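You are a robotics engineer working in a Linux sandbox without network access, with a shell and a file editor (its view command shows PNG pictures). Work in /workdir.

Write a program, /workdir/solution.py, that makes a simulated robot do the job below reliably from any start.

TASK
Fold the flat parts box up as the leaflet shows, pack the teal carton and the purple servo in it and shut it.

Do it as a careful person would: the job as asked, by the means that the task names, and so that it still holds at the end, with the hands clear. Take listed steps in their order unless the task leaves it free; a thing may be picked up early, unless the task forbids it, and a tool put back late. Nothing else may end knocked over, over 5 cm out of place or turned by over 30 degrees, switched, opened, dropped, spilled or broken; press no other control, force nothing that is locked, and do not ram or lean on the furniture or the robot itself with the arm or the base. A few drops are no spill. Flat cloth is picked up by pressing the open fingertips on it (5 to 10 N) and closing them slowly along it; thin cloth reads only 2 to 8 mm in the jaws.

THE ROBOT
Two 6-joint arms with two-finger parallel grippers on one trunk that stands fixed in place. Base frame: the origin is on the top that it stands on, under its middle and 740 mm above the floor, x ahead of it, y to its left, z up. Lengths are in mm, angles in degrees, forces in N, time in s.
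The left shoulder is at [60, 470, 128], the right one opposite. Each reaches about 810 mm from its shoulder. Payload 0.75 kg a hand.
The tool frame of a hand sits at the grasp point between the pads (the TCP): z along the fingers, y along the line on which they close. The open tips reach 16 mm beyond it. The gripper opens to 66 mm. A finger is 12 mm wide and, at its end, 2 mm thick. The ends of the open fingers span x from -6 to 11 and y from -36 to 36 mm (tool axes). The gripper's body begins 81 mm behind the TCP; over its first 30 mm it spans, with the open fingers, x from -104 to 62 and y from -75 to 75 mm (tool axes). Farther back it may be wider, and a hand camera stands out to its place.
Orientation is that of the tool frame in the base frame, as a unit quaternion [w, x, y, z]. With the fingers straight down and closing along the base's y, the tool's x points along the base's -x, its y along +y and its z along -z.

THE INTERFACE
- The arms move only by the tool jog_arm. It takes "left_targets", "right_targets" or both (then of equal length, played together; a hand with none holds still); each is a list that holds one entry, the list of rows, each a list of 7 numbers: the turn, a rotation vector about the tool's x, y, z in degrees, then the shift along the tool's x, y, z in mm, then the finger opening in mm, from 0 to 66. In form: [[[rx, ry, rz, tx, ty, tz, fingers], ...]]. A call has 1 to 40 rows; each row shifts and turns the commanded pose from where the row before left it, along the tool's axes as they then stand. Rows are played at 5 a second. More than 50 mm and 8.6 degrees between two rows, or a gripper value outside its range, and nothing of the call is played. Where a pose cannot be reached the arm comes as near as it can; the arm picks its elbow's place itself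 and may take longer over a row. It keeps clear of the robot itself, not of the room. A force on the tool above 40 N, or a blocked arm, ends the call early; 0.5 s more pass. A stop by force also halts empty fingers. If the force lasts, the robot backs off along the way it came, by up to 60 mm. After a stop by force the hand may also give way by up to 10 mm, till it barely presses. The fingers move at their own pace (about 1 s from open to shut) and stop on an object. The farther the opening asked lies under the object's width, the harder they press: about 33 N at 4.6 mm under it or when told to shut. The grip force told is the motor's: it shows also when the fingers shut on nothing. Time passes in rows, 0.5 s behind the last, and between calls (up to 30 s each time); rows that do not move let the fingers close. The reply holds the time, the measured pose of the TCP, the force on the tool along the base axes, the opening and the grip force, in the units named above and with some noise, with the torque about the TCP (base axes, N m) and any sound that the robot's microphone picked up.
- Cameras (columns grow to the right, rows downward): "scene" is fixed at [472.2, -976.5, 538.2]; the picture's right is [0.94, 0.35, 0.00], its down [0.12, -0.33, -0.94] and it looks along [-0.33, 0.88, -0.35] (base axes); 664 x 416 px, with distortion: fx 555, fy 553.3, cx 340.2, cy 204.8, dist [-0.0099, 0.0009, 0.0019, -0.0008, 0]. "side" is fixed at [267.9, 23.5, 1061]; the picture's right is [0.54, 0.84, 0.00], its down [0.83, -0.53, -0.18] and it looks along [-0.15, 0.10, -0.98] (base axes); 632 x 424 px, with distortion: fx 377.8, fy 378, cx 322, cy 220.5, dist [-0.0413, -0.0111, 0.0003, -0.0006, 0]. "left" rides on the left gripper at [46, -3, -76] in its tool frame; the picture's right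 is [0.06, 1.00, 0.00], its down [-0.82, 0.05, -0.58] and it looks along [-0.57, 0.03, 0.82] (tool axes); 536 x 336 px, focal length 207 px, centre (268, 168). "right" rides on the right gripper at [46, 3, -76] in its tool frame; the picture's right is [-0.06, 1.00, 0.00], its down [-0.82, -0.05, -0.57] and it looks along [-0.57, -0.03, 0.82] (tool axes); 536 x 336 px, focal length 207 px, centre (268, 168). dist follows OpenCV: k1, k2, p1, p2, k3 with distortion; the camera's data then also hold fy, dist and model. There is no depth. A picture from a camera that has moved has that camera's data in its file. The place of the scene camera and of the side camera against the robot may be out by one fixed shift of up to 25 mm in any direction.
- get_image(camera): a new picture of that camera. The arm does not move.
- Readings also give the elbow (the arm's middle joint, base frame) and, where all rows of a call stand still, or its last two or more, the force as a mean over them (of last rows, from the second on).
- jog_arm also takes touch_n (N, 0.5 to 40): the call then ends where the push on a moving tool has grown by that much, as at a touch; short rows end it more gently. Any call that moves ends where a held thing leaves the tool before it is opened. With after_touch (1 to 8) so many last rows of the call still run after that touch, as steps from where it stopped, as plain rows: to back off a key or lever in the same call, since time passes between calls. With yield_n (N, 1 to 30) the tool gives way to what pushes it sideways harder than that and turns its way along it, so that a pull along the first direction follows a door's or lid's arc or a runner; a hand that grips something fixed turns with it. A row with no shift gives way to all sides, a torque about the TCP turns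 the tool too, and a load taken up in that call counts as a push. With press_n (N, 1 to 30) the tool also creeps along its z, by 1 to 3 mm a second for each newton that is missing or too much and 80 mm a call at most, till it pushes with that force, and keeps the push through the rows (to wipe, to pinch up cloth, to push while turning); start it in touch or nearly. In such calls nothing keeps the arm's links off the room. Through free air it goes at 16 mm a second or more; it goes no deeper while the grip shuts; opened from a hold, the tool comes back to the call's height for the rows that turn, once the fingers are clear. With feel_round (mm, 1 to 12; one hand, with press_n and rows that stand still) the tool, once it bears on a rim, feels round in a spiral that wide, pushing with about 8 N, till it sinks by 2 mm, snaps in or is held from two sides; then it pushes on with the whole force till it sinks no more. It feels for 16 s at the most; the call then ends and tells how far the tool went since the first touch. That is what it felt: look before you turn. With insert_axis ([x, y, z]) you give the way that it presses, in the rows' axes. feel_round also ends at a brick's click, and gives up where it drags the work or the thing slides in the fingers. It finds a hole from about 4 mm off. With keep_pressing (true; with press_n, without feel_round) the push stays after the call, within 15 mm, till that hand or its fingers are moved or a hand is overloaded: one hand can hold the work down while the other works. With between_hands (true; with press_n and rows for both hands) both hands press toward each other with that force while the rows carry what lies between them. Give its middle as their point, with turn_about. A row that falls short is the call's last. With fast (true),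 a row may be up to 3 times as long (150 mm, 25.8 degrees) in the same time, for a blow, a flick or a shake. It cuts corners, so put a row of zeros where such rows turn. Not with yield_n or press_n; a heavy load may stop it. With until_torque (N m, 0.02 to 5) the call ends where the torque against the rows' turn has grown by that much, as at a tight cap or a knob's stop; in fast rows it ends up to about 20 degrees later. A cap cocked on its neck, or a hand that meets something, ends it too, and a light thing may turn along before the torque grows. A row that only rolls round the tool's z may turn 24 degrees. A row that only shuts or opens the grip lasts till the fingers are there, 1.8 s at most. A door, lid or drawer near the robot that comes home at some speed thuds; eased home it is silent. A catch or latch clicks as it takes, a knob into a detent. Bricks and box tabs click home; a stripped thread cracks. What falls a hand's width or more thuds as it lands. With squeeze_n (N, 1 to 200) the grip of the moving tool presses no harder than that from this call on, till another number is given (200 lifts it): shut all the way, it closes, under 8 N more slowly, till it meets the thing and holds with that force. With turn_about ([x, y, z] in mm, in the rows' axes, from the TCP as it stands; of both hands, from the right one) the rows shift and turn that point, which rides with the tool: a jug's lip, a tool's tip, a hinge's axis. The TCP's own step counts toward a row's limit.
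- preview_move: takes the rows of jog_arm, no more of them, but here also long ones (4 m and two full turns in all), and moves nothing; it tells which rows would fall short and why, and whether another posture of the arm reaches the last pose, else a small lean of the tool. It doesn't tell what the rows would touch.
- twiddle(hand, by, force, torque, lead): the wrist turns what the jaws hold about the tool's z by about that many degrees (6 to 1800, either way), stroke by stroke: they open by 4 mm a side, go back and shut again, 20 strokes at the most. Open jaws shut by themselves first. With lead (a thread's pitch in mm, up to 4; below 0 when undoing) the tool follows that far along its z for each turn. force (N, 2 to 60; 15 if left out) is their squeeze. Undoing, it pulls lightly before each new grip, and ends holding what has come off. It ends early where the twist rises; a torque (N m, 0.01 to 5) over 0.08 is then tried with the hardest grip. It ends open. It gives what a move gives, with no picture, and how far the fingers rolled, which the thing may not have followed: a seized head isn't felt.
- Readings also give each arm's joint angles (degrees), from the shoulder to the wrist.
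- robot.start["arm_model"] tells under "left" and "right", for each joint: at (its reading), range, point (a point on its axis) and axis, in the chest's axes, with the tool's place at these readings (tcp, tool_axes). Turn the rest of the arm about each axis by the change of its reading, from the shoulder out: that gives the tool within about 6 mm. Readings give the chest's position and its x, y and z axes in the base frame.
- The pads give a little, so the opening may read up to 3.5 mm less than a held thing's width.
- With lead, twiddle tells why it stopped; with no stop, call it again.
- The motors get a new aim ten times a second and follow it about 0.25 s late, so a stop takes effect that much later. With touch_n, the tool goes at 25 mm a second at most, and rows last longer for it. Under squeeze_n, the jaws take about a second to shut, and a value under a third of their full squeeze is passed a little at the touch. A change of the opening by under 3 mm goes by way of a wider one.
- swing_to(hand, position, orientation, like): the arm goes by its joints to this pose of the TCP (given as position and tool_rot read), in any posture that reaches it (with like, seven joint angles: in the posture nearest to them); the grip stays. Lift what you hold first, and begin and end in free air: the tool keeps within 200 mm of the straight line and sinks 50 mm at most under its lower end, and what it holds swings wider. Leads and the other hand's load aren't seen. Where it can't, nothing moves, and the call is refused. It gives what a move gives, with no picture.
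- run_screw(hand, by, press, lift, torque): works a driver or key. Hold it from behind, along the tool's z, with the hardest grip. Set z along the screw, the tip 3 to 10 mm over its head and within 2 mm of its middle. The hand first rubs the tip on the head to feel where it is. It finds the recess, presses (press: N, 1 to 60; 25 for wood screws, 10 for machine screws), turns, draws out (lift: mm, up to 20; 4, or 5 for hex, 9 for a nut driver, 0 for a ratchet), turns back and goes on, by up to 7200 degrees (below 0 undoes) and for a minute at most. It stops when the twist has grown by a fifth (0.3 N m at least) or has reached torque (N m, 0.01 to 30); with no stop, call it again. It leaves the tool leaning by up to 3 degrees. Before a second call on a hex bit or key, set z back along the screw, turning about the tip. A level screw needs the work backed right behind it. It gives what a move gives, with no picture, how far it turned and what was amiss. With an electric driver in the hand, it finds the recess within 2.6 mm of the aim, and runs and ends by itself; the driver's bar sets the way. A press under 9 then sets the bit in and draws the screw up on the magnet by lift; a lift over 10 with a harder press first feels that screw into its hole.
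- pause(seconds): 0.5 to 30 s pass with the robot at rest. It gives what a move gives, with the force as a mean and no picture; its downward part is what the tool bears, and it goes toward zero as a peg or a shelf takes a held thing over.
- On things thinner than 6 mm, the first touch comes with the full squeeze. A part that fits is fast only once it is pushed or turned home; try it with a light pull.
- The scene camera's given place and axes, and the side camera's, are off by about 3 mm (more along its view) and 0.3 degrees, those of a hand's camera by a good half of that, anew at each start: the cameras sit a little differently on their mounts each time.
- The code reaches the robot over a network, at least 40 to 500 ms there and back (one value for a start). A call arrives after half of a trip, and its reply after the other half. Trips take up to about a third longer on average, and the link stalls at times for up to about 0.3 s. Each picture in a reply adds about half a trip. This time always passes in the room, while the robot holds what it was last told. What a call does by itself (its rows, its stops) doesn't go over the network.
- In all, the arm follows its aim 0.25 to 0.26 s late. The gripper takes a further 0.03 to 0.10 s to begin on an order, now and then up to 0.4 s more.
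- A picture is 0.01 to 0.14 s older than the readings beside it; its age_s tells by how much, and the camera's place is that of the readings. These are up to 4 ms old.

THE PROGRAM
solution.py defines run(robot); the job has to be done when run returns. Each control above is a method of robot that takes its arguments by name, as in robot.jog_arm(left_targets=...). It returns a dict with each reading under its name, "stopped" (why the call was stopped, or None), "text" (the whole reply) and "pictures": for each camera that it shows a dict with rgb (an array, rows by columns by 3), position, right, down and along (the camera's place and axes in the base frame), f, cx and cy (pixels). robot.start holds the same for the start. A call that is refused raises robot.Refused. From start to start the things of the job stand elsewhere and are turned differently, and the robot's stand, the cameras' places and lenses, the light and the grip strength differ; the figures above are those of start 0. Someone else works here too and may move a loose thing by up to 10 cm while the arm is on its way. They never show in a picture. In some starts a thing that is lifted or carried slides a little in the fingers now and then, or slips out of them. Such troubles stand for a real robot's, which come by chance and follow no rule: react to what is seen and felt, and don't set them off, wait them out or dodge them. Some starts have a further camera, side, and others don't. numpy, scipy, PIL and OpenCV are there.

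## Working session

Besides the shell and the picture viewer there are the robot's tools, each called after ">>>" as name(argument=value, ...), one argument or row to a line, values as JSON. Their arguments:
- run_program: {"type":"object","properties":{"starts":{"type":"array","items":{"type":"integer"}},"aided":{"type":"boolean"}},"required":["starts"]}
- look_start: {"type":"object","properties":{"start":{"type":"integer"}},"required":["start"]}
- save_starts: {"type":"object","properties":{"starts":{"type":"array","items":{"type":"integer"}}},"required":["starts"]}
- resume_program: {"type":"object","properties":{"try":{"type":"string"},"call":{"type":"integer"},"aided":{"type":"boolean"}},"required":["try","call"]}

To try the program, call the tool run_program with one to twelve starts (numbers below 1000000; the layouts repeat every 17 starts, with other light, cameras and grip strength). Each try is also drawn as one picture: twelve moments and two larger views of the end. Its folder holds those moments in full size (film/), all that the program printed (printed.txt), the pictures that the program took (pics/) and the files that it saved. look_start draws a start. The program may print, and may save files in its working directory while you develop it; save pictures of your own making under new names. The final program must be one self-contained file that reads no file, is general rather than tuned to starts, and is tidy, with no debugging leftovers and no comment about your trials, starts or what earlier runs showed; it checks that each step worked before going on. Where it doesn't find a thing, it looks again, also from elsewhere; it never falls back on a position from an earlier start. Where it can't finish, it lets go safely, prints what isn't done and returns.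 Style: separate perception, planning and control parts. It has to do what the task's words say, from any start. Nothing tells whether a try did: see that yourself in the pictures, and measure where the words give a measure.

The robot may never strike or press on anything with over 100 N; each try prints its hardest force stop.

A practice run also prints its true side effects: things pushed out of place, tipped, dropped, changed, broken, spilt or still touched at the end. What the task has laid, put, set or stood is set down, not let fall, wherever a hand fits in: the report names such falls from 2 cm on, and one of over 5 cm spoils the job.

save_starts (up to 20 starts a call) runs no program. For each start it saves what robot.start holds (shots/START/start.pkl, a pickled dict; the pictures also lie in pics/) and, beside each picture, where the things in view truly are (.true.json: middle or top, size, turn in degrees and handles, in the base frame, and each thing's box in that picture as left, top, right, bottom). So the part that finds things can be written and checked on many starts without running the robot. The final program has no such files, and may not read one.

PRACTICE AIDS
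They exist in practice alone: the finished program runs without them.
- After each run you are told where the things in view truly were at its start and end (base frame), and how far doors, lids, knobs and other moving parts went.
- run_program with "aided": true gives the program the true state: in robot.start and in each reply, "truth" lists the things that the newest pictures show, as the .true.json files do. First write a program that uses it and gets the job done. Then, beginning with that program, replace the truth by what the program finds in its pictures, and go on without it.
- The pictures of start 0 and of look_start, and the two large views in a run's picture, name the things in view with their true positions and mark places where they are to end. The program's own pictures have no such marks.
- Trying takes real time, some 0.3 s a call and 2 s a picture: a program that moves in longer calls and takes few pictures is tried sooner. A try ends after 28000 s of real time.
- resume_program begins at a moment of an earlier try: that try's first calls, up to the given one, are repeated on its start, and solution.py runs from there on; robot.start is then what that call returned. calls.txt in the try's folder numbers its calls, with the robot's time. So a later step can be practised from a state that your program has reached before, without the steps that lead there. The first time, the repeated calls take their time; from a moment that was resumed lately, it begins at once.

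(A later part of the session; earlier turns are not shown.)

>>> run_program(
  starts=[238,239,240,242,244,245,246,247,248,249,251,254],
)

```text
start 238: the program ran to its end; ended at 1215 s after 726 calls; force stops 5, the hardest at 48 N; side effects: none; picture: runs/102_start238/film.png
truly, at the start (base frame, mm): flat parts box middle [27.0, 209.0, 2.0], turned -16.0 degrees; teal carton middle [113.0, -177.0, 8.0], turned -47.0 degrees; flat parts box inside top [28.0, 210.0, 3.0], turned -16.0 degrees; purple servo middle [115.0, -29.0, 10.0], turned -61.0 degrees; flat parts box right lid wing middle [192.0, 391.0, 2.0], turned to 0.0 degrees (shut 90.0, open 0.0); flat parts box right back ear middle [172.0, 280.0, 2.0], turned to 0.0 degrees (shut 90.0, open 0.0); flat parts box lid flap middle [113.0, 514.0, 2.0], turned to 0.0 degrees (shut 90.0, open 0.0); flat parts box lid middle [86.0, 417.0, 2.0], turned to 0.0 degrees (shut 90.0, open 0.0); flat parts box back wall middle [57.0, 315.0, 2.0], turned to -0.0 degrees (shut 90.0, open 0.0)
truly, at the end (base frame, mm): flat parts box middle [163.0, -13.0, 2.0], turned -1.0 degrees; teal carton middle [130.0, -21.0, 11.0], turned -91.0 degrees; flat parts box inside top [163.0, -12.0, 3.0], turned -1.0 degrees; purple servo middle [193.0, -18.0, 13.0], turned 2.0 degrees; flat parts box wall top middle [163.0, -92.0, 60.0], turned to 82.9 degrees (shut 90.0, open 0.0); flat parts box lid flap middle [163.0, -84.0, 41.0], turned to 89.6 degrees (shut 90.0, open 0.0); flat parts box front wall middle [163.0, -95.0, 31.0], turned to 89.6 degrees (shut 90.0, open 0.0); flat parts box inner wall middle [163.0, -88.0, 32.0], turned to 96.4 degrees (shut 90.0, open 0.0); flat parts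 box left front ear middle [101.0, -91.0, 30.0], turned to 89.6 degrees (shut 90.0, open 0.0); flat parts box right front ear middle [224.0, -92.0, 30.0], turned to 89.6 degrees (shut 90.0, open 0.0); flat parts box lid middle [164.0, -6.0, 63.0], turned to 89.9 degrees (shut 90.0, open 0.0); flat parts box back wall middle [164.0, 69.0, 31.0], turned to 87.7 degrees (shut 90.0, open 0.0); flat parts box left back ear middle [102.0, 66.0, 30.0], turned to 89.5 degrees (shut 90.0, open 0.0); flat parts box right back ear middle [226.0, 64.0, 30.0], turned to 89.5 degrees (shut 90.0, open 0.0); flat parts box left lid wing middle [80.0, -10.0, 41.0], turned to 100.0 degrees (shut 90.0, open 0.0); flat parts box right lid wing middle [246.0, -11.0, 41.0], turned to 100.6 degrees (shut 90.0, open 0.0)
truly, parts that move: flat parts box right lid wing turns from 90 (shut) to 0 (open) degrees: 0 at the start, -0.3 to 171 on the way, 100.6 at the end; flat parts box right back ear turns from 90 (shut) to 0 (open) degrees: 0 at the start, -75.9 to 156.4 on the way, 89.5 at the end; flat parts box lid flap turns from 90 (shut) to 0 (open) degrees: 0 at the start, -24.1 to 122.5 on the way, 89.6 at the end; flat parts box lid turns from 90 (shut) to 0 (open) degrees: 0 at the start, -0.8 to 90.5 on the way, 89.9 at the end; flat parts box back wall turns from 90 (shut) to 0 (open) degrees: -0 at the start, -3.5 to 90.4 on the way, 87.7 at the end; flat parts box right side turns from 90 (shut) to 0 (open) degrees: -0 at the start, -0 to 160.3 on the way, 91 at the end; flat parts box right front ear turns from 90 (shut) to 0 (open) degrees: -0 at the start, -76 to 148.4 on the way, 89.6 at the end; flat parts box front wall turns from 90 (shut) to 0 (open) degrees: -0 at the start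, -0 to 90.5 on the way, 89.6 at the end
   7 s  done: find the box and the two items
  64 s  done: clear the work place
 384 s  done: fold the sides up
 422 s  done: turn the back ears in
 498 s  done: turn the front ears in
 543 s  done: raise the front wall
 561 s  done: square the sides
 615 s  done: click the inner wall home
 665 s  done: crease the back wall
 712 s  done: raise the lid
 831 s  done: fold the lid's wings
1085 s  done: pack the carton and the servo
1142 s  done: fold the lid's flap
1166 s  done: lower the lid
1196 s  done: tuck the flap in
1215 s  done: shut the lid

start 239: the program ran to its end; ended at 930 s after 517 calls; force stops 3, the hardest at 46 N; side effects: none; picture: runs/102_start239/film.png
truly, at the start (base frame, mm): flat parts box middle [151.0, -194.0, 2.0], turned 153.0 degrees; teal carton middle [103.0, 222.0, 8.0], turned -6.0 degrees; flat parts box inside top [150.0, -195.0, 3.0], turned 153.0 degrees; purple servo middle [7.0, 257.0, 10.0], turned 93.0 degrees; box leaflet middle [451.0, -183.0, 133.0], turned -107.0 degrees; flat parts box inner wall middle [231.0, -38.0, 2.0], turned to -0.0 degrees (shut 90.0, open 0.0); red t-shirt middle [337.0, 297.0, 40.0]; flat parts box wall top middle [216.0, -66.0, 2.0], turned to -0.0 degrees (shut 90.0, open 0.0); flat parts box left front ear middle [307.0, -153.0, 2.0], turned to -0.0 degrees (shut 90.0, open 0.0); flat parts box left side middle [258.0, -249.0, 2.0], turned to 0.0 degrees (shut 90.0, open 0.0); white basket middle [325.0, 315.0, 30.0], turned -90.0 degrees; flat parts box front wall middle [201.0, -95.0, 2.0], turned to -0.0 degrees (shut 90.0, open 0.0); flat parts box left back ear middle [209.0, -344.0, 2.0], turned to 0.0 degrees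 (shut 90.0, open 0.0); flat parts box right front ear middle [93.0, -43.0, 2.0], turned to -0.0 degrees (shut 90.0, open 0.0); flat parts box back wall middle [100.0, -292.0, 2.0], turned to -0.0 degrees (shut 90.0, open 0.0); flat parts box right side middle [43.0, -138.0, 2.0], turned to -0.0 degrees (shut 90.0, open 0.0)
truly, at the end (base frame, mm): flat parts box middle [165.0, -2.0, 2.0], turned -179.0 degrees; teal carton middle [132.0, 14.0, 11.0], turned -91.0 degrees; flat parts box inside top [165.0, -4.0, 3.0], turned -179.0 degrees; purple servo middle [197.0, -1.0, 13.0], turned -180.0 degrees; flat parts box wall top middle [164.0, 77.0, 60.0], turned to 82.0 degrees (shut 90.0, open 0.0); flat parts box front wall middle [164.0, 80.0, 31.0], turned to 89.6 degrees (shut 90.0, open 0.0); flat parts box inner wall middle [164.0, 73.0, 32.0], turned to 97.2 degrees (shut 90.0, open 0.0); flat parts box lid flap middle [164.0, 68.0, 32.0], turned to 86.6 degrees (shut 90.0, open 0.0); flat parts box left front ear middle [225.0, 77.0, 30.0], turned to 89.6 degrees (shut 90.0, open 0.0); flat parts box right front ear middle [102.0, 76.0, 31.0], turned to 89.6 degrees (shut 90.0, open 0.0); flat parts box lid middle [165.0, -9.0, 58.0], turned to 93.3 degrees (shut 90.0, open 0.0); flat parts box back wall middle [166.0, -85.0, 31.0], turned to 87.9 degrees (shut 90.0, open 0.0); flat parts box right back ear middle [103.0, -81.0, 31.0], turned to 89.5 degrees (shut 90.0, open 0.0); flat parts box left back ear middle [227.0, -80.0, 30.0], turned to 89.9 degrees (shut 90.0, open 0.0); flat parts box right lid wing middle [82.0, -7.0, 36.0], turned to 102.0 degrees (shut 90.0, open 0.0); flat parts box left lid wing middle [249.0, -5.0, 36.0], turned to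 97.5 degrees (shut 90.0, open 0.0)
truly, parts that move: flat parts box inner wall turns from 90 (shut) to 0 (open) degrees: -0 at the start, -0 to 109.6 on the way, 97.2 at the end; flat parts box wall top turns from 90 (shut) to 0 (open) degrees: -0 at the start, -0 to 97.2 on the way, 82 at the end; flat parts box left front ear turns from 90 (shut) to 0 (open) degrees: -0 at the start, -78.9 to 159.8 on the way, 89.6 at the end; flat parts box left side turns from 90 (shut) to 0 (open) degrees: 0 at the start, 0 to 161.5 on the way, 91.2 at the end; flat parts box front wall turns from 90 (shut) to 0 (open) degrees: -0 at the start, -0 to 90.5 on the way, 89.6 at the end; flat parts box left back ear turns from 90 (shut) to 0 (open) degrees: 0 at the start, -78.8 to 166.8 on the way, 89.9 at the end; flat parts box right front ear turns from 90 (shut) to 0 (open) degrees: -0 at the start, -72.6 to 150.1 on the way, 89.6 at the end; flat parts box back wall turns from 90 (shut) to 0 (open) degrees: -0 at the start, -2.8 to 90.5 on the way, 87.9 at the end
   7 s  done: find the box and the two items
  12 s  done: clear the work place
 261 s  done: fold the sides up
 302 s  done: turn the back ears in
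 382 s  done: turn the front ears in
 428 s  done: raise the front wall
 446 s  done: square the sides
 497 s  done: click the inner wall home
 546 s  done: crease the back wall
 596 s  done: raise the lid
 712 s  done: fold the lid's wings
 792 s  done: pack the carton and the servo
 850 s  done: fold the lid's flap
 878 s  done: lower the lid
 909 s  done: tuck the flap in
 930 s  done: shut the lid

start 240: the program ran to its end; ended at 805 s after 499 calls; force stops 0; side effects: none; picture: runs/102_start240/film.png
truly, at the start (base frame, mm): flat parts box middle [117.0, -204.0, 2.0], turned 173.0 degrees; teal carton middle [10.0, 172.0, 8.0], turned -75.0 degrees; flat parts box inside top [117.0, -206.0, 3.0], turned 173.0 degrees; purple servo middle [141.0, 80.0, 10.0], turned -123.0 degrees; flat parts box left lid wing middle [200.0, -435.0, 2.0], turned to 0.0 degrees (shut 90.0, open 0.0); flat parts box left back ear middle [224.0, -325.0, 2.0], turned to 0.0 degrees (shut 90.0, open 0.0); box leaflet middle [462.0, -192.0, 133.0], turned -83.0 degrees; red t-shirt middle [337.0, 247.0, 40.0]; white basket middle [325.0, 265.0, 30.0], turned -90.0 degrees; flat parts box left side middle [237.0, -218.0, 2.0], turned to 0.0 degrees (shut 90.0, open 0.0); folded blue t-shirt middle [320.0, -678.0, 31.0], turned -89.0 degrees; folded blue t-shirt middle [328.0, -673.0, 10.0], turned -91.0 degrees; flat parts box lid middle [92.0, -419.0, 2.0], turned to 0.0 degrees (shut 90.0, open 0.0); flat parts box back wall middle [104.0, -314.0, 2.0], turned to -0.0 degrees (shut 90.0, open 0.0); flat parts box lid flap middle [80.0, -519.0, 2.0], turned to 0.0 degrees (shut 90.0, open 0.0); flat parts box left front ear middle [249.0, -111.0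, 2.0], turned to -0.0 degrees (shut 90.0, open 0.0)
truly, at the end (base frame, mm): flat parts box middle [155.0, 16.0, 2.0], turned 180.0 degrees; teal carton middle [121.0, 29.0, 11.0], turned -90.0 degrees; flat parts box inside top [155.0, 14.0, 3.0], turned 180.0 degrees; purple servo middle [190.0, 20.0, 13.0], turned 2.0 degrees; flat parts box wall top middle [155.0, 94.0, 60.0], turned to 81.6 degrees (shut 90.0, open 0.0); flat parts box front wall middle [155.0, 98.0, 31.0], turned to 89.6 degrees (shut 90.0, open 0.0); flat parts box inner wall middle [155.0, 91.0, 32.0], turned to 97.6 degrees (shut 90.0, open 0.0); flat parts box lid flap middle [155.0, 86.0, 33.0], turned to 87.1 degrees (shut 90.0, open 0.0); flat parts box left front ear middle [217.0, 94.0, 30.0], turned to 89.6 degrees (shut 90.0, open 0.0); flat parts box right front ear middle [93.0, 94.0, 31.0], turned to 89.6 degrees (shut 90.0, open 0.0); flat parts box lid middle [155.0, 9.0, 59.0], turned to 92.7 degrees (shut 90.0, open 0.0); flat parts box back wall middle [155.0, -67.0, 31.0], turned to 87.9 degrees (shut 90.0, open 0.0); flat parts box left back ear middle [216.0, -63.0, 30.0], turned to 89.5 degrees (shut 90.0, open 0.0); flat parts box right back ear middle [92.0, -62.0, 31.0], turned to 89.6 degrees (shut 90.0, open 0.0); flat parts box left lid wing middle [241.0, 12.0, 36.0], turned to 92.2 degrees (shut 90.0, open 0.0); flat parts box right lid wing middle [71.0, 12.0, 36.0], turned to 98.3 degrees (shut 90.0, open 0.0)
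truly, parts that move: flat parts box left lid wing turns from 90 (shut) to 0 (open) degrees: 0 at the start, 0 to 162.6 on the way, 92.2 at the end; flat parts box left back ear turns from 90 (shut) to 0 (open) degrees: 0 at the start, -78.2 to 156.3 on the way, 89.5 at the end; flat parts box left side turns from 90 (shut) to 0 (open) degrees: 0 at the start, 0 to 161 on the way, 90.7 at the end; flat parts box lid turns from 90 (shut) to 0 (open) degrees: 0 at the start, -0.8 to 96.7 on the way, 92.7 at the end; flat parts box back wall turns from 90 (shut) to 0 (open) degrees: -0 at the start, -2.9 to 90.4 on the way, 87.9 at the end; flat parts box lid flap turns from 90 (shut) to 0 (open) degrees: 0 at the start, -17.2 to 117.2 on the way, 87.1 at the end; flat parts box left front ear turns from 90 (shut) to 0 (open) degrees: -0 at the start, -78.2 to 156.7 on the way, 89.6 at the end; flat parts box right side turns from 90 (shut) to 0 (open) degrees: -0 at the start, -0 to 150.2 on the way, 89.4 at the end
   7 s  done: find the box and the two items
  38 s  done: clear the work place
 240 s  done: fold the sides up
 274 s  done: turn the back ears in
 332 s  done: turn the front ears in
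 374 s  done: raise the front wall
 389 s  done: square the sides
 434 s  done: click the inner wall home
 480 s  done: crease the back wall
 525 s  done: raise the lid
 631 s  done: fold the lid's wings
 686 s  done: pack the carton and the servo
 738 s  done: fold the lid's flap
 759 s  done: lower the lid
 787 s  done: tuck the flap in
 805 s  done: shut the lid

start 242: the program ran to its end; ended at 775 s after 486 calls; force stops 2, the hardest at 46 N; side effects: none; picture: runs/102_start242/film.png
truly, at the start (base frame, mm): flat parts box middle [182.0, -202.0, 2.0], turned -176.0 degrees; teal carton middle [59.0, 181.0, 8.0], turned -84.0 degrees; flat parts box inside top [182.0, -204.0, 3.0], turned -176.0 degrees; purple servo middle [137.0, 244.0, 10.0], turned -82.0 degrees; box leaflet middle [470.0, -198.0, 133.0], turned -81.0 degrees; flat parts box left side middle [303.0, -193.0, 2.0], turned to 0.0 degrees (shut 90.0, open 0.0); flat parts box left back ear middle [311.0, -300.0, 2.0], turned to 0.0 degrees (shut 90.0, open 0.0); red t-shirt middle [337.0, 247.0, 40.0]; flat parts box left front ear middle [294.0, -85.0, 2.0], turned to -0.0 degrees (shut 90.0, open 0.0); white basket middle [325.0, 265.0, 30.0], turned -90.0 degrees; flat parts box inner wall middle [169.0, -27.0, 2.0], turned to -0.0 degrees (shut 90.0, open 0.0); flat parts box back wall middle [191.0, -312.0, 2.0], turned to -0.0 degrees (shut 90.0, open 0.0); flat parts box wall top middle [172.0, -59.0, 2.0], turned to -0.0 degrees (shut 90.0, open 0.0); flat parts box left lid wing middle [308.0, -413.0, 2.0], turned to 0.0 degrees (shut 90.0, open 0.0); flat parts box front wall middle [174.0, -91.0, 2.0], turned to -0.0 degrees (shut 90.0, open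 0.0); flat parts box lid middle [199.0, -417.0, 2.0], turned to 0.0 degrees (shut 90.0, open 0.0)
truly, at the end (base frame, mm): flat parts box middle [173.0, -14.0, 2.0], turned 179.0 degrees; teal carton middle [142.0, -4.0, 11.0], turned -91.0 degrees; flat parts box inside top [173.0, -15.0, 3.0], turned 179.0 degrees; purple servo middle [208.0, -10.0, 13.0], turned 0.0 degrees; flat parts box wall top middle [174.0, 65.0, 60.0], turned to 81.1 degrees (shut 90.0, open 0.0); flat parts box front wall middle [174.0, 68.0, 31.0], turned to 89.6 degrees (shut 90.0, open 0.0); flat parts box inner wall middle [174.0, 61.0, 32.0], turned to 98.1 degrees (shut 90.0, open 0.0); flat parts box lid flap middle [174.0, 57.0, 32.0], turned to 86.6 degrees (shut 90.0, open 0.0); flat parts box left front ear middle [236.0, 64.0, 30.0], turned to 89.6 degrees (shut 90.0, open 0.0); flat parts box right front ear middle [112.0, 65.0, 31.0], turned to 89.6 degrees (shut 90.0, open 0.0); flat parts box lid middle [173.0, -21.0, 58.0], turned to 93.3 degrees (shut 90.0, open 0.0); flat parts box back wall middle [173.0, -96.0, 31.0], turned to 87.9 degrees (shut 90.0, open 0.0); flat parts box right back ear middle [110.0, -91.0, 31.0], turned to 89.5 degrees (shut 90.0, open 0.0); flat parts box left lid wing middle [256.0, -18.0, 36.0], turned to 100.7 degrees (shut 90.0, open 0.0); flat parts box left back ear middle [234.0, -93.0, 30.0], turned to 89.5 degrees (shut 90.0, open 0.0); flat parts box left side middle [264.0, -14.0, 31.0], turned to 91.0 degrees (shut 90.0, open 0.0)
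truly, parts that move: flat parts box left side turns from 90 (shut) to 0 (open) degrees: 0 at the start, 0 to 161.3 on the way, 91 at the end; flat parts box left back ear turns from 90 (shut) to 0 (open) degrees: 0 at the start, -78.8 to 158.2 on the way, 89.5 at the end; flat parts box left front ear turns from 90 (shut) to 0 (open) degrees: -0 at the start, -78.8 to 153.4 on the way, 89.6 at the end; flat parts box inner wall turns from 90 (shut) to 0 (open) degrees: -0 at the start, -0 to 109 on the way, 98.1 at the end; flat parts box back wall turns from 90 (shut) to 0 (open) degrees: -0 at the start, -3.1 to 90.5 on the way, 87.9 at the end; flat parts box wall top turns from 90 (shut) to 0 (open) degrees: -0 at the start, -0 to 97.3 on the way, 81.1 at the end; flat parts box left lid wing turns from 90 (shut) to 0 (open) degrees: 0 at the start, 0 to 170.4 on the way, 100.7 at the end; flat parts box front wall turns from 90 (shut) to 0 (open) degrees: -0 at the start, -0 to 90.5 on the way, 89.6 at the end
   7 s  done: find the box and the two items
  12 s  done: clear the work place
 198 s  done: fold the sides up
 245 s  done: turn the back ears in
 306 s  done: turn the front ears in
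 345 s  done: raise the front wall
 362 s  done: square the sides
 408 s  done: click the inner wall home
 453 s  done: crease the back wall
 497 s  done: raise the lid
 606 s  done: fold the lid's wings
 658 s  done: pack the carton and the servo
 710 s  done: fold the lid's flap
 731 s  done: lower the lid
 757 s  done: tuck the flap in
 775 s  done: shut the lid

start 244: the program ran to its end; ended at 959 s after 544 calls; force stops 0; side effects: none; picture: runs/102_start244/film.png
truly, at the start (base frame, mm): flat parts box middle [23.0, 208.0, 2.0], turned -26.0 degrees; teal carton middle [152.0, -66.0, 8.0], turned 69.0 degrees; flat parts box inside top [23.0, 210.0, 3.0], turned -26.0 degrees; purple servo middle [41.0, -166.0, 10.0], turned -139.0 degrees; flat parts box right lid wing middle [216.0, 359.0, 2.0], turned to 0.0 degrees (shut 90.0, open 0.0); flat parts box lid flap middle [159.0, 494.0, 2.0], turned to 0.0 degrees (shut 90.0, open 0.0); flat parts box lid middle [116.0, 403.0, 2.0], turned to 0.0 degrees (shut 90.0, open 0.0); flat parts box right back ear middle [178.0, 253.0, 2.0], turned to 0.0 degrees (shut 90.0, open 0.0)
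truly, at the end (base frame, mm): flat parts box middle [178.0, -5.0, 2.0], turned 0.0 degrees; teal carton middle [146.0, -12.0, 11.0], turned 88.0 degrees; flat parts box inside top [178.0, -3.0, 3.0], turned 0.0 degrees; purple servo middle [209.0, -11.0, 13.0], turned -175.0 degrees; flat parts box wall top middle [178.0, -83.0, 60.0], turned to 81.4 degrees (shut 90.0, open 0.0); flat parts box lid flap middle [178.0, -75.0, 43.0], turned to 90.0 degrees (shut 90.0, open 0.0); flat parts box front wall middle [178.0, -87.0, 31.0], turned to 89.6 degrees (shut 90.0, open 0.0); flat parts box inner wall middle [178.0, -80.0, 32.0], turned to 97.8 degrees (shut 90.0, open 0.0); flat parts box left front ear middle [115.0, -83.0, 31.0], turned to 89.6 degrees (shut 90.0, open 0.0); flat parts box right front ear middle [239.0, -84.0, 30.0], turned to 89.6 degrees (shut 90.0, open 0.0); flat parts box lid middle [178.0, 2.0, 64.0], turned to 89.3 degrees (shut 90.0, open 0.0); flat parts box back wall middle [178.0, 78.0, 31.0], turned to 87.7 degrees (shut 90.0, open 0.0); flat parts box right lid wing middle [263.0, -2.0, 41.0], turned to 96.1 degrees (shut 90.0, open 0.0); flat parts box left back ear middle [116.0, 74.0, 31.0], turned to 89.4 degrees (shut 90.0, open 0.0); flat parts box right back ear middle [240.0, 73.0, 30.0], turned to 89.5 degrees (shut 90.0, open 0.0); flat parts box left side middle [86.0, -5.0, 31.0], turned to 89.1 degrees (shut 90.0, open 0.0)
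truly, parts that move: flat parts box right lid wing turns from 90 (shut) to 0 (open) degrees: 0 at the start, 0 to 170.9 on the way, 96.1 at the end; flat parts box lid flap turns from 90 (shut) to 0 (open) degrees: 0 at the start, -25.1 to 124.4 on the way, 90 at the end; flat parts box lid turns from 90 (shut) to 0 (open) degrees: 0 at the start, -0.9 to 96.4 on the way, 89.3 at the end; flat parts box right back ear turns from 90 (shut) to 0 (open) degrees: 0 at the start, -73.7 to 157.5 on the way, 89.5 at the end; flat parts box right side turns from 90 (shut) to 0 (open) degrees: -0 at the start, -0 to 159.6 on the way, 91.1 at the end; flat parts box back wall turns from 90 (shut) to 0 (open) degrees: -0 at the start, -4.5 to 90.4 on the way, 87.7 at the end; flat parts box right front ear turns from 90 (shut) to 0 (open) degrees: -0 at the start, -73.8 to 153.2 on the way, 89.6 at the end; flat parts box left back ear turns from 90 (shut) to 0 (open) degrees: 0 at the start, -64.2 to 172 on the way, 89.4 at the end
   7 s  done: find the box and the two items
  44 s  done: clear the work place
 334 s  done: fold the sides up
 375 s  done: turn the back ears in
 449 s  done: turn the front ears in
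 493 s  done: raise the front wall
 511 s  done: square the sides
 559 s  done: click the inner wall home
 610 s  done: crease the back wall
 658 s  done: raise the lid
 768 s  done: fold the lid's wings
 828 s  done: pack the carton and the servo
 884 s  done: fold the lid's flap
 909 s  done: lower the lid
 938 s  done: tuck the flap in
 959 s  done: shut the lid

start 245: the program ran to its end; ended at 1014 s after 559 calls; force stops 3, the hardest at 42 N; side effects: none; picture: runs/102_start245/film.png
truly, at the start (base frame, mm): flat parts box middle [85.0, -232.0, 2.0], turned 166.0 degrees; teal carton middle [14.0, 109.0, 8.0], turned -81.0 degrees; flat parts box inside top [85.0, -234.0, 3.0], turned 166.0 degrees; purple servo middle [157.0, 245.0, 10.0], turned -11.0 degrees; box leaflet middle [411.0, -149.0, 133.0], turned -88.0 degrees; flat parts box left front ear middle [229.0, -158.0, 2.0], turned to -0.0 degrees (shut 90.0, open 0.0); flat parts box inner wall middle [129.0, -63.0, 2.0], turned to -0.0 degrees (shut 90.0, open 0.0); flat parts box wall top middle [121.0, -94.0, 2.0], turned to -0.0 degrees (shut 90.0, open 0.0); flat parts box front wall middle [113.0, -125.0, 2.0], turned to -0.0 degrees (shut 90.0, open 0.0); red t-shirt middle [337.0, 247.0, 40.0]; flat parts box left side middle [202.0, -263.0, 2.0], turned to -0.0 degrees (shut 90.0, open 0.0); flat parts box left back ear middle [175.0, -367.0, 2.0], turned to 0.0 degrees (shut 90.0, open 0.0); white basket middle [325.0, 265.0, 30.0], turned -90.0 degrees; flat parts box left lid wing middle [136.0, -473.0, 2.0], turned to 0.0 degrees (shut 90.0, open 0.0); flat parts box right front ear middle [-4.0, -98.0, 2.0], turned to -0.0 degrees (shut 90.0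, open 0.0); flat parts box back wall middle [58.0, -340.0, 2.0], turned to -0.0 degrees (shut 90.0, open 0.0)
truly, at the end (base frame, mm): flat parts box middle [192.0, 6.0, 2.0], turned 180.0 degrees; teal carton middle [159.0, 15.0, 11.0], turned -88.0 degrees; flat parts box inside top [192.0, 4.0, 3.0], turned 180.0 degrees; purple servo middle [221.0, 12.0, 13.0], turned 1.0 degrees; flat parts box wall top middle [192.0, 84.0, 60.0], turned to 82.1 degrees (shut 90.0, open 0.0); flat parts box lid flap middle [192.0, 76.0, 43.0], turned to 89.9 degrees (shut 90.0, open 0.0); flat parts box front wall middle [192.0, 88.0, 31.0], turned to 89.6 degrees (shut 90.0, open 0.0); flat parts box inner wall middle [192.0, 80.0, 32.0], turned to 97.1 degrees (shut 90.0, open 0.0); flat parts box right front ear middle [130.0, 84.0, 30.0], turned to 89.6 degrees (shut 90.0, open 0.0); flat parts box left front ear middle [253.0, 84.0, 30.0], turned to 89.6 degrees (shut 90.0, open 0.0); flat parts box lid middle [192.0, -2.0, 63.0], turned to 89.4 degrees (shut 90.0, open 0.0); flat parts box back wall middle [191.0, -77.0, 31.0], turned to 87.7 degrees (shut 90.0, open 0.0); flat parts box right lid wing middle [107.0, 3.0, 41.0], turned to 96.2 degrees (shut 90.0, open 0.0); flat parts box left lid wing middle [276.0, 3.0, 41.0], turned to 96.7 degrees (shut 90.0, open 0.0); flat parts box right back ear middle [130.0, -73.0, 30.0], turned to 89.5 degrees (shut 90.0, open 0.0); flat parts box left back ear middle [253.0, -73.0, 30.0], turned to 89.5 degrees (shut 90.0, open 0.0)
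truly, parts that move: flat parts box left front ear turns from 90 (shut) to 0 (open) degrees: -0 at the start, -78.8 to 153.9 on the way, 89.6 at the end; flat parts box inner wall turns from 90 (shut) to 0 (open) degrees: -0 at the start, -0 to 111.6 on the way, 97.1 at the end; flat parts box wall top turns from 90 (shut) to 0 (open) degrees: -0 at the start, -0 to 97.7 on the way, 82.1 at the end; flat parts box front wall turns from 90 (shut) to 0 (open) degrees: -0 at the start, -0.1 to 90.5 on the way, 89.6 at the end; flat parts box left side turns from 90 (shut) to 0 (open) degrees: -0 at the start, -0 to 161.8 on the way, 91.1 at the end; flat parts box left back ear turns from 90 (shut) to 0 (open) degrees: 0 at the start, -78.9 to 162.4 on the way, 89.5 at the end; flat parts box left lid wing turns from 90 (shut) to 0 (open) degrees: 0 at the start, 0 to 171.2 on the way, 96.7 at the end; flat parts box right front ear turns from 90 (shut) to 0 (open) degrees: -0 at the start, -47.4 to 157.5 on the way, 89.6 at the end
   7 s  done: find the box and the two items
  41 s  done: clear the work place
 305 s  done: fold the sides up
 343 s  done: turn the back ears in
 418 s  done: turn the front ears in
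 464 s  done: raise the front wall
 481 s  done: square the sides
 536 s  done: click the inner wall home
 585 s  done: crease the back wall
 633 s  done: raise the lid
 819 s  done: fold the lid's wings
 878 s  done: pack the carton and the servo
 935 s  done: fold the lid's flap
 963 s  done: lower the lid
 993 s  done: tuck the flap in
1014 s  done: shut the lid

start 246: the program ran to its end; ended at 958 s after 553 calls; force stops 1, the hardest at 40 N; side effects: none; picture: runs/102_start246/film.png
truly, at the start (base frame, mm): flat parts box middle [158.0, -139.0, 2.0], turned 165.0 degrees; teal carton middle [0.0, 168.0, 8.0], turned 103.0 degrees; flat parts box inside top [158.0, -140.0, 3.0], turned 165.0 degrees; purple servo middle [161.0, 150.0, 10.0], turned -47.0 degrees; red t-shirt middle [337.0, 247.0, 40.0]; white basket middle [325.0, 265.0, 30.0], turned -90.0 degrees; flat parts box left front ear middle [302.0, -65.0, 2.0], turned to -0.0 degrees (shut 90.0, open 0.0); flat parts box left side middle [275.0, -169.0, 2.0], turned to 0.0 degrees (shut 90.0, open 0.0); box leaflet middle [460.0, -190.0, 133.0], turned -84.0 degrees; flat parts box front wall middle [186.0, -32.0, 2.0], turned to -0.0 degrees (shut 90.0, open 0.0); flat parts box wall top middle [194.0, 0.0, 2.0], turned to -0.0 degrees (shut 90.0, open 0.0); flat parts box inner wall middle [202.0, 31.0, 2.0], turned to -0.0 degrees (shut 90.0, open 0.0); flat parts box left back ear middle [248.0, -273.0, 2.0], turned to 0.0 degrees (shut 90.0, open 0.0); flat parts box back wall middle [130.0, -246.0, 2.0], turned to -0.0 degrees (shut 90.0, open 0.0); flat parts box right front ear middle [69.0, -4.0, 2.0], turned to -0.0 degrees (shut 90.0, open 0.0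); flat parts box right side middle [42.0, -108.0, 2.0], turned to -0.0 degrees (shut 90.0, open 0.0)
truly, at the end (base frame, mm): flat parts box middle [171.0, -17.0, 2.0], turned 178.0 degrees; teal carton middle [140.0, -6.0, 11.0], turned 87.0 degrees; flat parts box inside top [171.0, -19.0, 3.0], turned 178.0 degrees; purple servo middle [205.0, -18.0, 13.0], turned -3.0 degrees; flat parts box wall top middle [174.0, 61.0, 60.0], turned to 82.2 degrees (shut 90.0, open 0.0); flat parts box lid flap middle [174.0, 53.0, 39.0], turned to 89.0 degrees (shut 90.0, open 0.0); flat parts box front wall middle [175.0, 64.0, 31.0], turned to 89.6 degrees (shut 90.0, open 0.0); flat parts box inner wall middle [174.0, 57.0, 32.0], turned to 97.0 degrees (shut 90.0, open 0.0); flat parts box right front ear middle [112.0, 64.0, 31.0], turned to 89.6 degrees (shut 90.0, open 0.0); flat parts box left front ear middle [236.0, 58.0, 30.0], turned to 89.6 degrees (shut 90.0, open 0.0); flat parts box lid middle [171.0, -25.0, 62.0], turned to 90.6 degrees (shut 90.0, open 0.0); flat parts box back wall middle [168.0, -100.0, 31.0], turned to 87.8 degrees (shut 90.0, open 0.0); flat parts box left back ear middle [229.0, -98.0, 30.0], turned to 89.5 degrees (shut 90.0, open 0.0); flat parts box right back ear middle [106.0, -93.0, 31.0], turned to 89.5 degrees (shut 90.0, open 0.0); flat parts box right lid wing middle [88.0, -17.0, 40.0], turned to 100.7 degrees (shut 90.0, open 0.0); flat parts box left lid wing middle [256.0, -24.0, 39.0], turned to 95.0 degrees (shut 90.0, open 0.0)
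truly, parts that move: flat parts box left front ear turns from 90 (shut) to 0 (open) degrees: -0 at the start, -72.7 to 152.4 on the way, 89.6 at the end; flat parts box left side turns from 90 (shut) to 0 (open) degrees: 0 at the start, 0 to 160.8 on the way, 91.2 at the end; flat parts box front wall turns from 90 (shut) to 0 (open) degrees: -0 at the start, -0.1 to 90.5 on the way, 89.6 at the end; flat parts box wall top turns from 90 (shut) to 0 (open) degrees: -0 at the start, -0 to 97.3 on the way, 82.2 at the end; flat parts box inner wall turns from 90 (shut) to 0 (open) degrees: -0 at the start, -0 to 105.6 on the way, 97 at the end; flat parts box left back ear turns from 90 (shut) to 0 (open) degrees: 0 at the start, -73 to 159.4 on the way, 89.5 at the end; flat parts box back wall turns from 90 (shut) to 0 (open) degrees: -0 at the start, -3.2 to 90.4 on the way, 87.8 at the end; flat parts box right front ear turns from 90 (shut) to 0 (open) degrees: -0 at the start, -54.2 to 149.8 on the way, 89.6 at the end
   7 s  done: find the box and the two items
  23 s  done: clear the work place
 276 s  done: fold the sides up
 315 s  done: turn the back ears in
 386 s  done: turn the front ears in
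 431 s  done: raise the front wall
 448 s  done: square the sides
 501 s  done: click the inner wall home
 549 s  done: crease the back wall
 597 s  done: raise the lid
 716 s  done: fold the lid's wings
 777 s  done: pack the carton and the servo
 886 s  done: fold the lid's flap
 909 s  done: lower the lid
 938 s  done: tuck the flap in
 958 s  done: shut the lid

start 247: the program ran to its end; ended at 1040 s after 646 calls; force stops 1, the hardest at 44 N; side effects: none; picture: runs/102_start247/film.png
truly, at the start (base frame, mm): flat parts box middle [96.0, -183.0, 2.0], turned 155.0 degrees; teal carton middle [53.0, 169.0, 8.0], turned -158.0 degrees; flat parts box inside top [95.0, -184.0, 3.0], turned 155.0 degrees; purple servo middle [104.0, 89.0, 10.0], turned 180.0 degrees; box leaflet middle [444.0, -191.0, 133.0], turned -86.0 degrees; flat parts box left back ear middle [158.0, -331.0, 2.0], turned to 0.0 degrees (shut 90.0, open 0.0); red t-shirt middle [337.0, 197.0, 40.0]; white basket middle [325.0, 215.0, 30.0], turned -90.0 degrees; flat parts box left side middle [205.0, -234.0, 2.0], turned to -0.0 degrees (shut 90.0, open 0.0); flat parts box left lid wing middle [101.0, -428.0, 2.0], turned to 0.0 degrees (shut 90.0, open 0.0); flat parts box left front ear middle [250.0, -137.0, 2.0], turned to -0.0 degrees (shut 90.0, open 0.0); folded blue t-shirt middle [320.0, -728.0, 31.0], turned -89.0 degrees; folded blue t-shirt middle [328.0, -723.0, 10.0], turned -91.0 degrees; teal t-shirt middle [558.0, -737.0, 40.0]; flat parts box back wall middle [48.0, -283.0, 2.0], turned to -0.0 degrees (shut 90.0, open 0.0)
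truly, at the end (base frame, mm): flat parts box middle [154.0, -6.0, 2.0], turned 178.0 degrees; teal carton middle [123.0, 7.0, 11.0], turned -93.0 degrees; flat parts box inside top [153.0, -7.0, 3.0], turned 178.0 degrees; purple servo middle [186.0, -11.0, 13.0], turned 178.0 degrees; flat parts box wall top middle [156.0, 73.0, 60.0], turned to 82.1 degrees (shut 90.0, open 0.0); flat parts box lid flap middle [156.0, 64.0, 41.0], turned to 89.4 degrees (shut 90.0, open 0.0); flat parts box front wall middle [156.0, 76.0, 31.0], turned to 89.6 degrees (shut 90.0, open 0.0); flat parts box inner wall middle [156.0, 69.0, 32.0], turned to 97.1 degrees (shut 90.0, open 0.0); flat parts box right front ear middle [93.0, 74.0, 31.0], turned to 89.6 degrees (shut 90.0, open 0.0); flat parts box left front ear middle [217.0, 71.0, 30.0], turned to 89.6 degrees (shut 90.0, open 0.0); flat parts box lid middle [153.0, -13.0, 62.0], turned to 90.1 degrees (shut 90.0, open 0.0); flat parts box back wall middle [151.0, -88.0, 31.0], turned to 87.7 degrees (shut 90.0, open 0.0); flat parts box right lid wing middle [69.0, -6.0, 40.0], turned to 96.4 degrees (shut 90.0, open 0.0); flat parts box left lid wing middle [237.0, -11.0, 40.0], turned to 99.1 degrees (shut 90.0, open 0.0); flat parts box left back ear middle [213.0, -86.0, 30.0], turned to 89.5 degrees (shut 90.0, open 0.0); flat parts box right back ear middle [89.0, -82.0, 31.0], turned to 89.6 degrees (shut 90.0, open 0.0)
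truly, parts that move: flat parts box left back ear turns from 90 (shut) to 0 (open) degrees: 0 at the start, -60.7 to 161.7 on the way, 89.5 at the end; flat parts box left side turns from 90 (shut) to 0 (open) degrees: -0 at the start, -0 to 156.9 on the way, 91.1 at the end; flat parts box left lid wing turns from 90 (shut) to 0 (open) degrees: 0 at the start, -0.1 to 168.1 on the way, 99.1 at the end; flat parts box left front ear turns from 90 (shut) to 0 (open) degrees: -0 at the start, -60.4 to 154.9 on the way, 89.6 at the end; flat parts box back wall turns from 90 (shut) to 0 (open) degrees: -0 at the start, -3.4 to 90.5 on the way, 87.7 at the end; flat parts box front wall turns from 90 (shut) to 0 (open) degrees: -0 at the start, -0.1 to 90.5 on the way, 89.6 at the end; flat parts box right side turns from 90 (shut) to 0 (open) degrees: -0 at the start, -0 to 151.5 on the way, 89.1 at the end; flat parts box lid turns from 90 (shut) to 0 (open) degrees: -0 at the start, -1 to 98.6 on the way, 90.1 at the end
   7 s  done: find the box and the two items
  60 s  done: clear the work place
 440 s  done: fold the sides up
 476 s  done: turn the back ears in
 542 s  done: turn the front ears in
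 586 s  done: raise the front wall
 602 s  done: square the sides
 653 s  done: click the inner wall home
 700 s  done: crease the back wall
 746 s  done: raise the lid
 857 s  done: fold the lid's wings
 917 s  done: pack the carton and the servo
 971 s  done: fold the lid's flap
 993 s  done: lower the lid
1021 s  done: tuck the flap in
1040 s  done: shut the lid

start 248: the program ran to its end; ended at 938 s after 538 calls; force stops 2, the hardest at 49 N; side effects: none; picture: runs/102_start248/film.png
truly, at the start (base frame, mm): flat parts box middle [100.0, -156.0, 2.0], turned -177.0 degrees; teal carton middle [80.0, 209.0, 8.0], turned -31.0 degrees; flat parts box inside top [100.0, -157.0, 3.0], turned -177.0 degrees; purple servo middle [123.0, 84.0, 10.0], turned -149.0 degrees; box leaflet middle [481.0, -187.0, 133.0], turned -102.0 degrees; red t-shirt middle [337.0, 247.0, 40.0]; flat parts box left side middle [220.0, -150.0, 2.0], turned to 0.0 degrees (shut 90.0, open 0.0); white basket middle [325.0, 265.0, 30.0], turned -90.0 degrees; flat parts box left front ear middle [216.0, -43.0, 2.0], turned to -0.0 degrees (shut 90.0, open 0.0); flat parts box left back ear middle [225.0, -258.0, 2.0], turned to 0.0 degrees (shut 90.0, open 0.0); flat parts box front wall middle [95.0, -45.0, 2.0], turned to -0.0 degrees (shut 90.0, open 0.0); flat parts box inner wall middle [92.0, 19.0, 2.0], turned to -0.0 degrees (shut 90.0, open 0.0); flat parts box wall top middle [94.0, -13.0, 2.0], turned to -0.0 degrees (shut 90.0, open 0.0); flat parts box left lid wing middle [219.0, -370.0, 2.0], turned to 0.0 degrees (shut 90.0, open 0.0); flat parts box back wall middle [105.0, -266.0, 2.0], turned to -0.0 degrees (shut 90.0, open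 0.0); flat parts box lid middle [109.0, -372.0, 2.0], turned to 0.0 degrees (shut 90.0, open 0.0)
truly, at the end (base frame, mm): flat parts box middle [172.0, -2.0, 2.0], turned 179.0 degrees; teal carton middle [142.0, 12.0, 11.0], turned -88.0 degrees; flat parts box inside top [172.0, -3.0, 3.0], turned 179.0 degrees; purple servo middle [204.0, 3.0, 13.0], turned -179.0 degrees; flat parts box wall top middle [172.0, 77.0, 60.0], turned to 83.7 degrees (shut 90.0, open 0.0); flat parts box front wall middle [173.0, 80.0, 31.0], turned to 89.6 degrees (shut 90.0, open 0.0); flat parts box lid flap middle [172.0, 68.0, 34.0], turned to 87.4 degrees (shut 90.0, open 0.0); flat parts box inner wall middle [172.0, 73.0, 32.0], turned to 95.5 degrees (shut 90.0, open 0.0); flat parts box left front ear middle [234.0, 76.0, 30.0], turned to 89.6 degrees (shut 90.0, open 0.0); flat parts box right front ear middle [110.0, 77.0, 31.0], turned to 89.6 degrees (shut 90.0, open 0.0); flat parts box lid middle [172.0, -9.0, 59.0], turned to 92.4 degrees (shut 90.0, open 0.0); flat parts box back wall middle [171.0, -84.0, 31.0], turned to 87.9 degrees (shut 90.0, open 0.0); flat parts box right back ear middle [109.0, -80.0, 31.0], turned to 89.5 degrees (shut 90.0, open 0.0); flat parts box left back ear middle [232.0, -81.0, 30.0], turned to 89.5 degrees (shut 90.0, open 0.0); flat parts box left lid wing middle [257.0, -6.0, 37.0], turned to 93.6 degrees (shut 90.0, open 0.0); flat parts box right lid wing middle [88.0, -5.0, 37.0], turned to 97.7 degrees (shut 90.0, open 0.0)
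truly, parts that move: flat parts box left side turns from 90 (shut) to 0 (open) degrees: 0 at the start, 0 to 161.8 on the way, 91.2 at the end; flat parts box left front ear turns from 90 (shut) to 0 (open) degrees: -0 at the start, -78.9 to 151.6 on the way, 89.6 at the end; flat parts box left back ear turns from 90 (shut) to 0 (open) degrees: 0 at the start, -78.9 to 165.4 on the way, 89.5 at the end; flat parts box front wall turns from 90 (shut) to 0 (open) degrees: -0 at the start, -0 to 90.9 on the way, 89.6 at the end; flat parts box inner wall turns from 90 (shut) to 0 (open) degrees: -0 at the start, -0 to 109.4 on the way, 95.5 at the end; flat parts box wall top turns from 90 (shut) to 0 (open) degrees: -0 at the start, -0 to 97.4 on the way, 83.7 at the end; flat parts box left lid wing turns from 90 (shut) to 0 (open) degrees: 0 at the start, 0 to 165.7 on the way, 93.6 at the end; flat parts box back wall turns from 90 (shut) to 0 (open) degrees: -0 at the start, -3.5 to 90.5 on the way, 87.9 at the end
   7 s  done: find the box and the two items
  43 s  done: clear the work place
 233 s  done: fold the sides up
 269 s  done: turn the back ears in
 342 s  done: turn the front ears in
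 385 s  done: raise the front wall
 401 s  done: square the sides
 449 s  done: click the inner wall home
 496 s  done: crease the back wall
 545 s  done: raise the lid
 747 s  done: fold the lid's wings
 812 s  done: pack the carton and the servo
 866 s  done: fold the lid's flap
 892 s  done: lower the lid
 919 s  done: tuck the flap in
 938 s  done: shut the lid

start 249: the program ran to its end; ended at 1162 s after 592 calls; force stops 0; side effects: none; picture: runs/102_start249/film.png
truly, at the start (base frame, mm): flat parts box middle [43.0, -183.0, 2.0], turned 154.0 degrees; teal carton middle [48.0, 259.0, 8.0], turned -149.0 degrees; flat parts box inside top [42.0, -184.0, 3.0], turned 154.0 degrees; purple servo middle [77.0, 79.0, 10.0], turned 63.0 degrees; flat parts box left front ear middle [199.0, -139.0, 2.0], turned to -0.0 degrees (shut 90.0, open 0.0); red t-shirt middle [287.0, 197.0, 40.0]; flat parts box inner wall middle [120.0, -26.0, 2.0], turned to -0.0 degrees (shut 90.0, open 0.0); box leaflet middle [411.0, -232.0, 133.0], turned -102.0 degrees; flat parts box wall top middle [106.0, -54.0, 2.0], turned to -0.0 degrees (shut 90.0, open 0.0); flat parts box front wall middle [92.0, -83.0, 2.0], turned to -0.0 degrees (shut 90.0, open 0.0); white basket middle [275.0, 215.0, 30.0], turned -90.0 degrees; flat parts box left back ear middle [104.0, -332.0, 2.0], turned to 0.0 degrees (shut 90.0, open 0.0); flat parts box left side middle [151.0, -236.0, 2.0], turned to -0.0 degrees (shut 90.0, open 0.0); flat parts box left lid wing middle [44.0, -428.0, 2.0], turned to 0.0 degrees (shut 90.0, open 0.0); flat parts box right front ear middle [-17.0, -33.0, 2.0], turned to -0.0 degrees (shut 90.0, open 0.0); folded blue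 t-shirt middle [270.0, -728.0, 31.0], turned -89.0 degrees
truly, at the end (base frame, mm): flat parts box middle [178.0, 4.0, 2.0], turned 178.0 degrees; teal carton middle [147.0, 21.0, 11.0], turned -90.0 degrees; flat parts box inside top [178.0, 2.0, 3.0], turned 178.0 degrees; purple servo middle [208.0, 9.0, 13.0], turned -1.0 degrees; flat parts box wall top middle [181.0, 83.0, 60.0], turned to 82.1 degrees (shut 90.0, open 0.0); flat parts box front wall middle [181.0, 86.0, 31.0], turned to 89.6 degrees (shut 90.0, open 0.0); flat parts box lid flap middle [181.0, 74.0, 35.0], turned to 87.7 degrees (shut 90.0, open 0.0); flat parts box inner wall middle [181.0, 79.0, 32.0], turned to 97.2 degrees (shut 90.0, open 0.0); flat parts box left front ear middle [242.0, 80.0, 30.0], turned to 89.6 degrees (shut 90.0, open 0.0); flat parts box right front ear middle [119.0, 85.0, 31.0], turned to 89.6 degrees (shut 90.0, open 0.0); flat parts box lid middle [178.0, -3.0, 59.0], turned to 92.2 degrees (shut 90.0, open 0.0); red t-shirt middle [293.0, 210.0, 39.0]; flat parts box back wall middle [176.0, -78.0, 31.0], turned to 88.0 degrees (shut 90.0, open 0.0); white basket middle [282.0, 229.0, 30.0], turned -92.0 degrees; flat parts box right back ear middle [113.0, -72.0, 31.0], turned to 90.6 degrees (shut 90.0, open 0.0); flat parts box left lid wing middle [261.0, -2.0, 37.0], turned to 100.2 degrees (shut 90.0, open 0.0)
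truly, parts that move: flat parts box left front ear turns from 90 (shut) to 0 (open) degrees: -0 at the start, -78.9 to 155.9 on the way, 89.6 at the end; flat parts box inner wall turns from 90 (shut) to 0 (open) degrees: -0 at the start, -0 to 106.5 on the way, 97.2 at the end; flat parts box wall top turns from 90 (shut) to 0 (open) degrees: -0 at the start, -0 to 97.6 on the way, 82.1 at the end; flat parts box front wall turns from 90 (shut) to 0 (open) degrees: -0 at the start, -0.1 to 90.5 on the way, 89.6 at the end; flat parts box left back ear turns from 90 (shut) to 0 (open) degrees: 0 at the start, -78.9 to 163.3 on the way, 90.7 at the end; flat parts box left side turns from 90 (shut) to 0 (open) degrees: -0 at the start, -0 to 161.3 on the way, 91.2 at the end; flat parts box left lid wing turns from 90 (shut) to 0 (open) degrees: 0 at the start, 0 to 168.6 on the way, 100.2 at the end; flat parts box right front ear turns from 90 (shut) to 0 (open) degrees: -0 at the start, -71.5 to 149.5 on the way, 89.6 at the end
   7 s  done: find the box and the two items
  51 s  done: clear the work place
 434 s  done: fold the sides up
 478 s  done: turn the back ears in
 563 s  done: turn the front ears in
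 615 s  done: raise the front wall
 636 s  done: square the sides
 698 s  done: click the inner wall home
 752 s  done: crease the back wall
 803 s  done: raise the lid
 939 s  done: fold the lid's wings
1012 s  done: pack the carton and the servo
1075 s  done: fold the lid's flap
1106 s  done: lower the lid
1139 s  done: tuck the flap in
1162 s  done: shut the lid

start 251: the program ran to its end; ended at 918 s after 549 calls; force stops 2, the hardest at 44 N; side effects: none; picture: runs/102_start251/film.png
truly, at the start (base frame, mm): flat parts box middle [115.0, -226.0, 2.0], turned 172.0 degrees; teal carton middle [33.0, 198.0, 8.0], turned 1.0 degrees; flat parts box inside top [115.0, -228.0, 3.0], turned 172.0 degrees; purple servo middle [134.0, 230.0, 10.0], turned -148.0 degrees; red t-shirt middle [337.0, 247.0, 40.0]; white basket middle [325.0, 265.0, 30.0], turned -90.0 degrees; box leaflet middle [423.0, -190.0, 133.0], turned -92.0 degrees; flat parts box left back ear middle [219.0, -350.0, 2.0], turned to 0.0 degrees (shut 90.0, open 0.0); flat parts box left lid wing middle [193.0, -459.0, 2.0], turned to 0.0 degrees (shut 90.0, open 0.0); flat parts box left side middle [234.0, -243.0, 2.0], turned to 0.0 degrees (shut 90.0, open 0.0); folded blue t-shirt middle [320.0, -678.0, 31.0], turned -89.0 degrees; folded blue t-shirt middle [329.0, -673.0, 10.0], turned -91.0 degrees; flat parts box back wall middle [100.0, -336.0, 2.0], turned to -0.0 degrees (shut 90.0, open 0.0); flat parts box lid middle [85.0, -441.0, 2.0], turned to 0.0 degrees (shut 90.0, open 0.0); flat parts box left front ear middle [249.0, -136.0, 2.0], turned to -0.0 degrees (shut 90.0, open 0.0); teal t-shirt middle [558.0, -686.0, 40.0]
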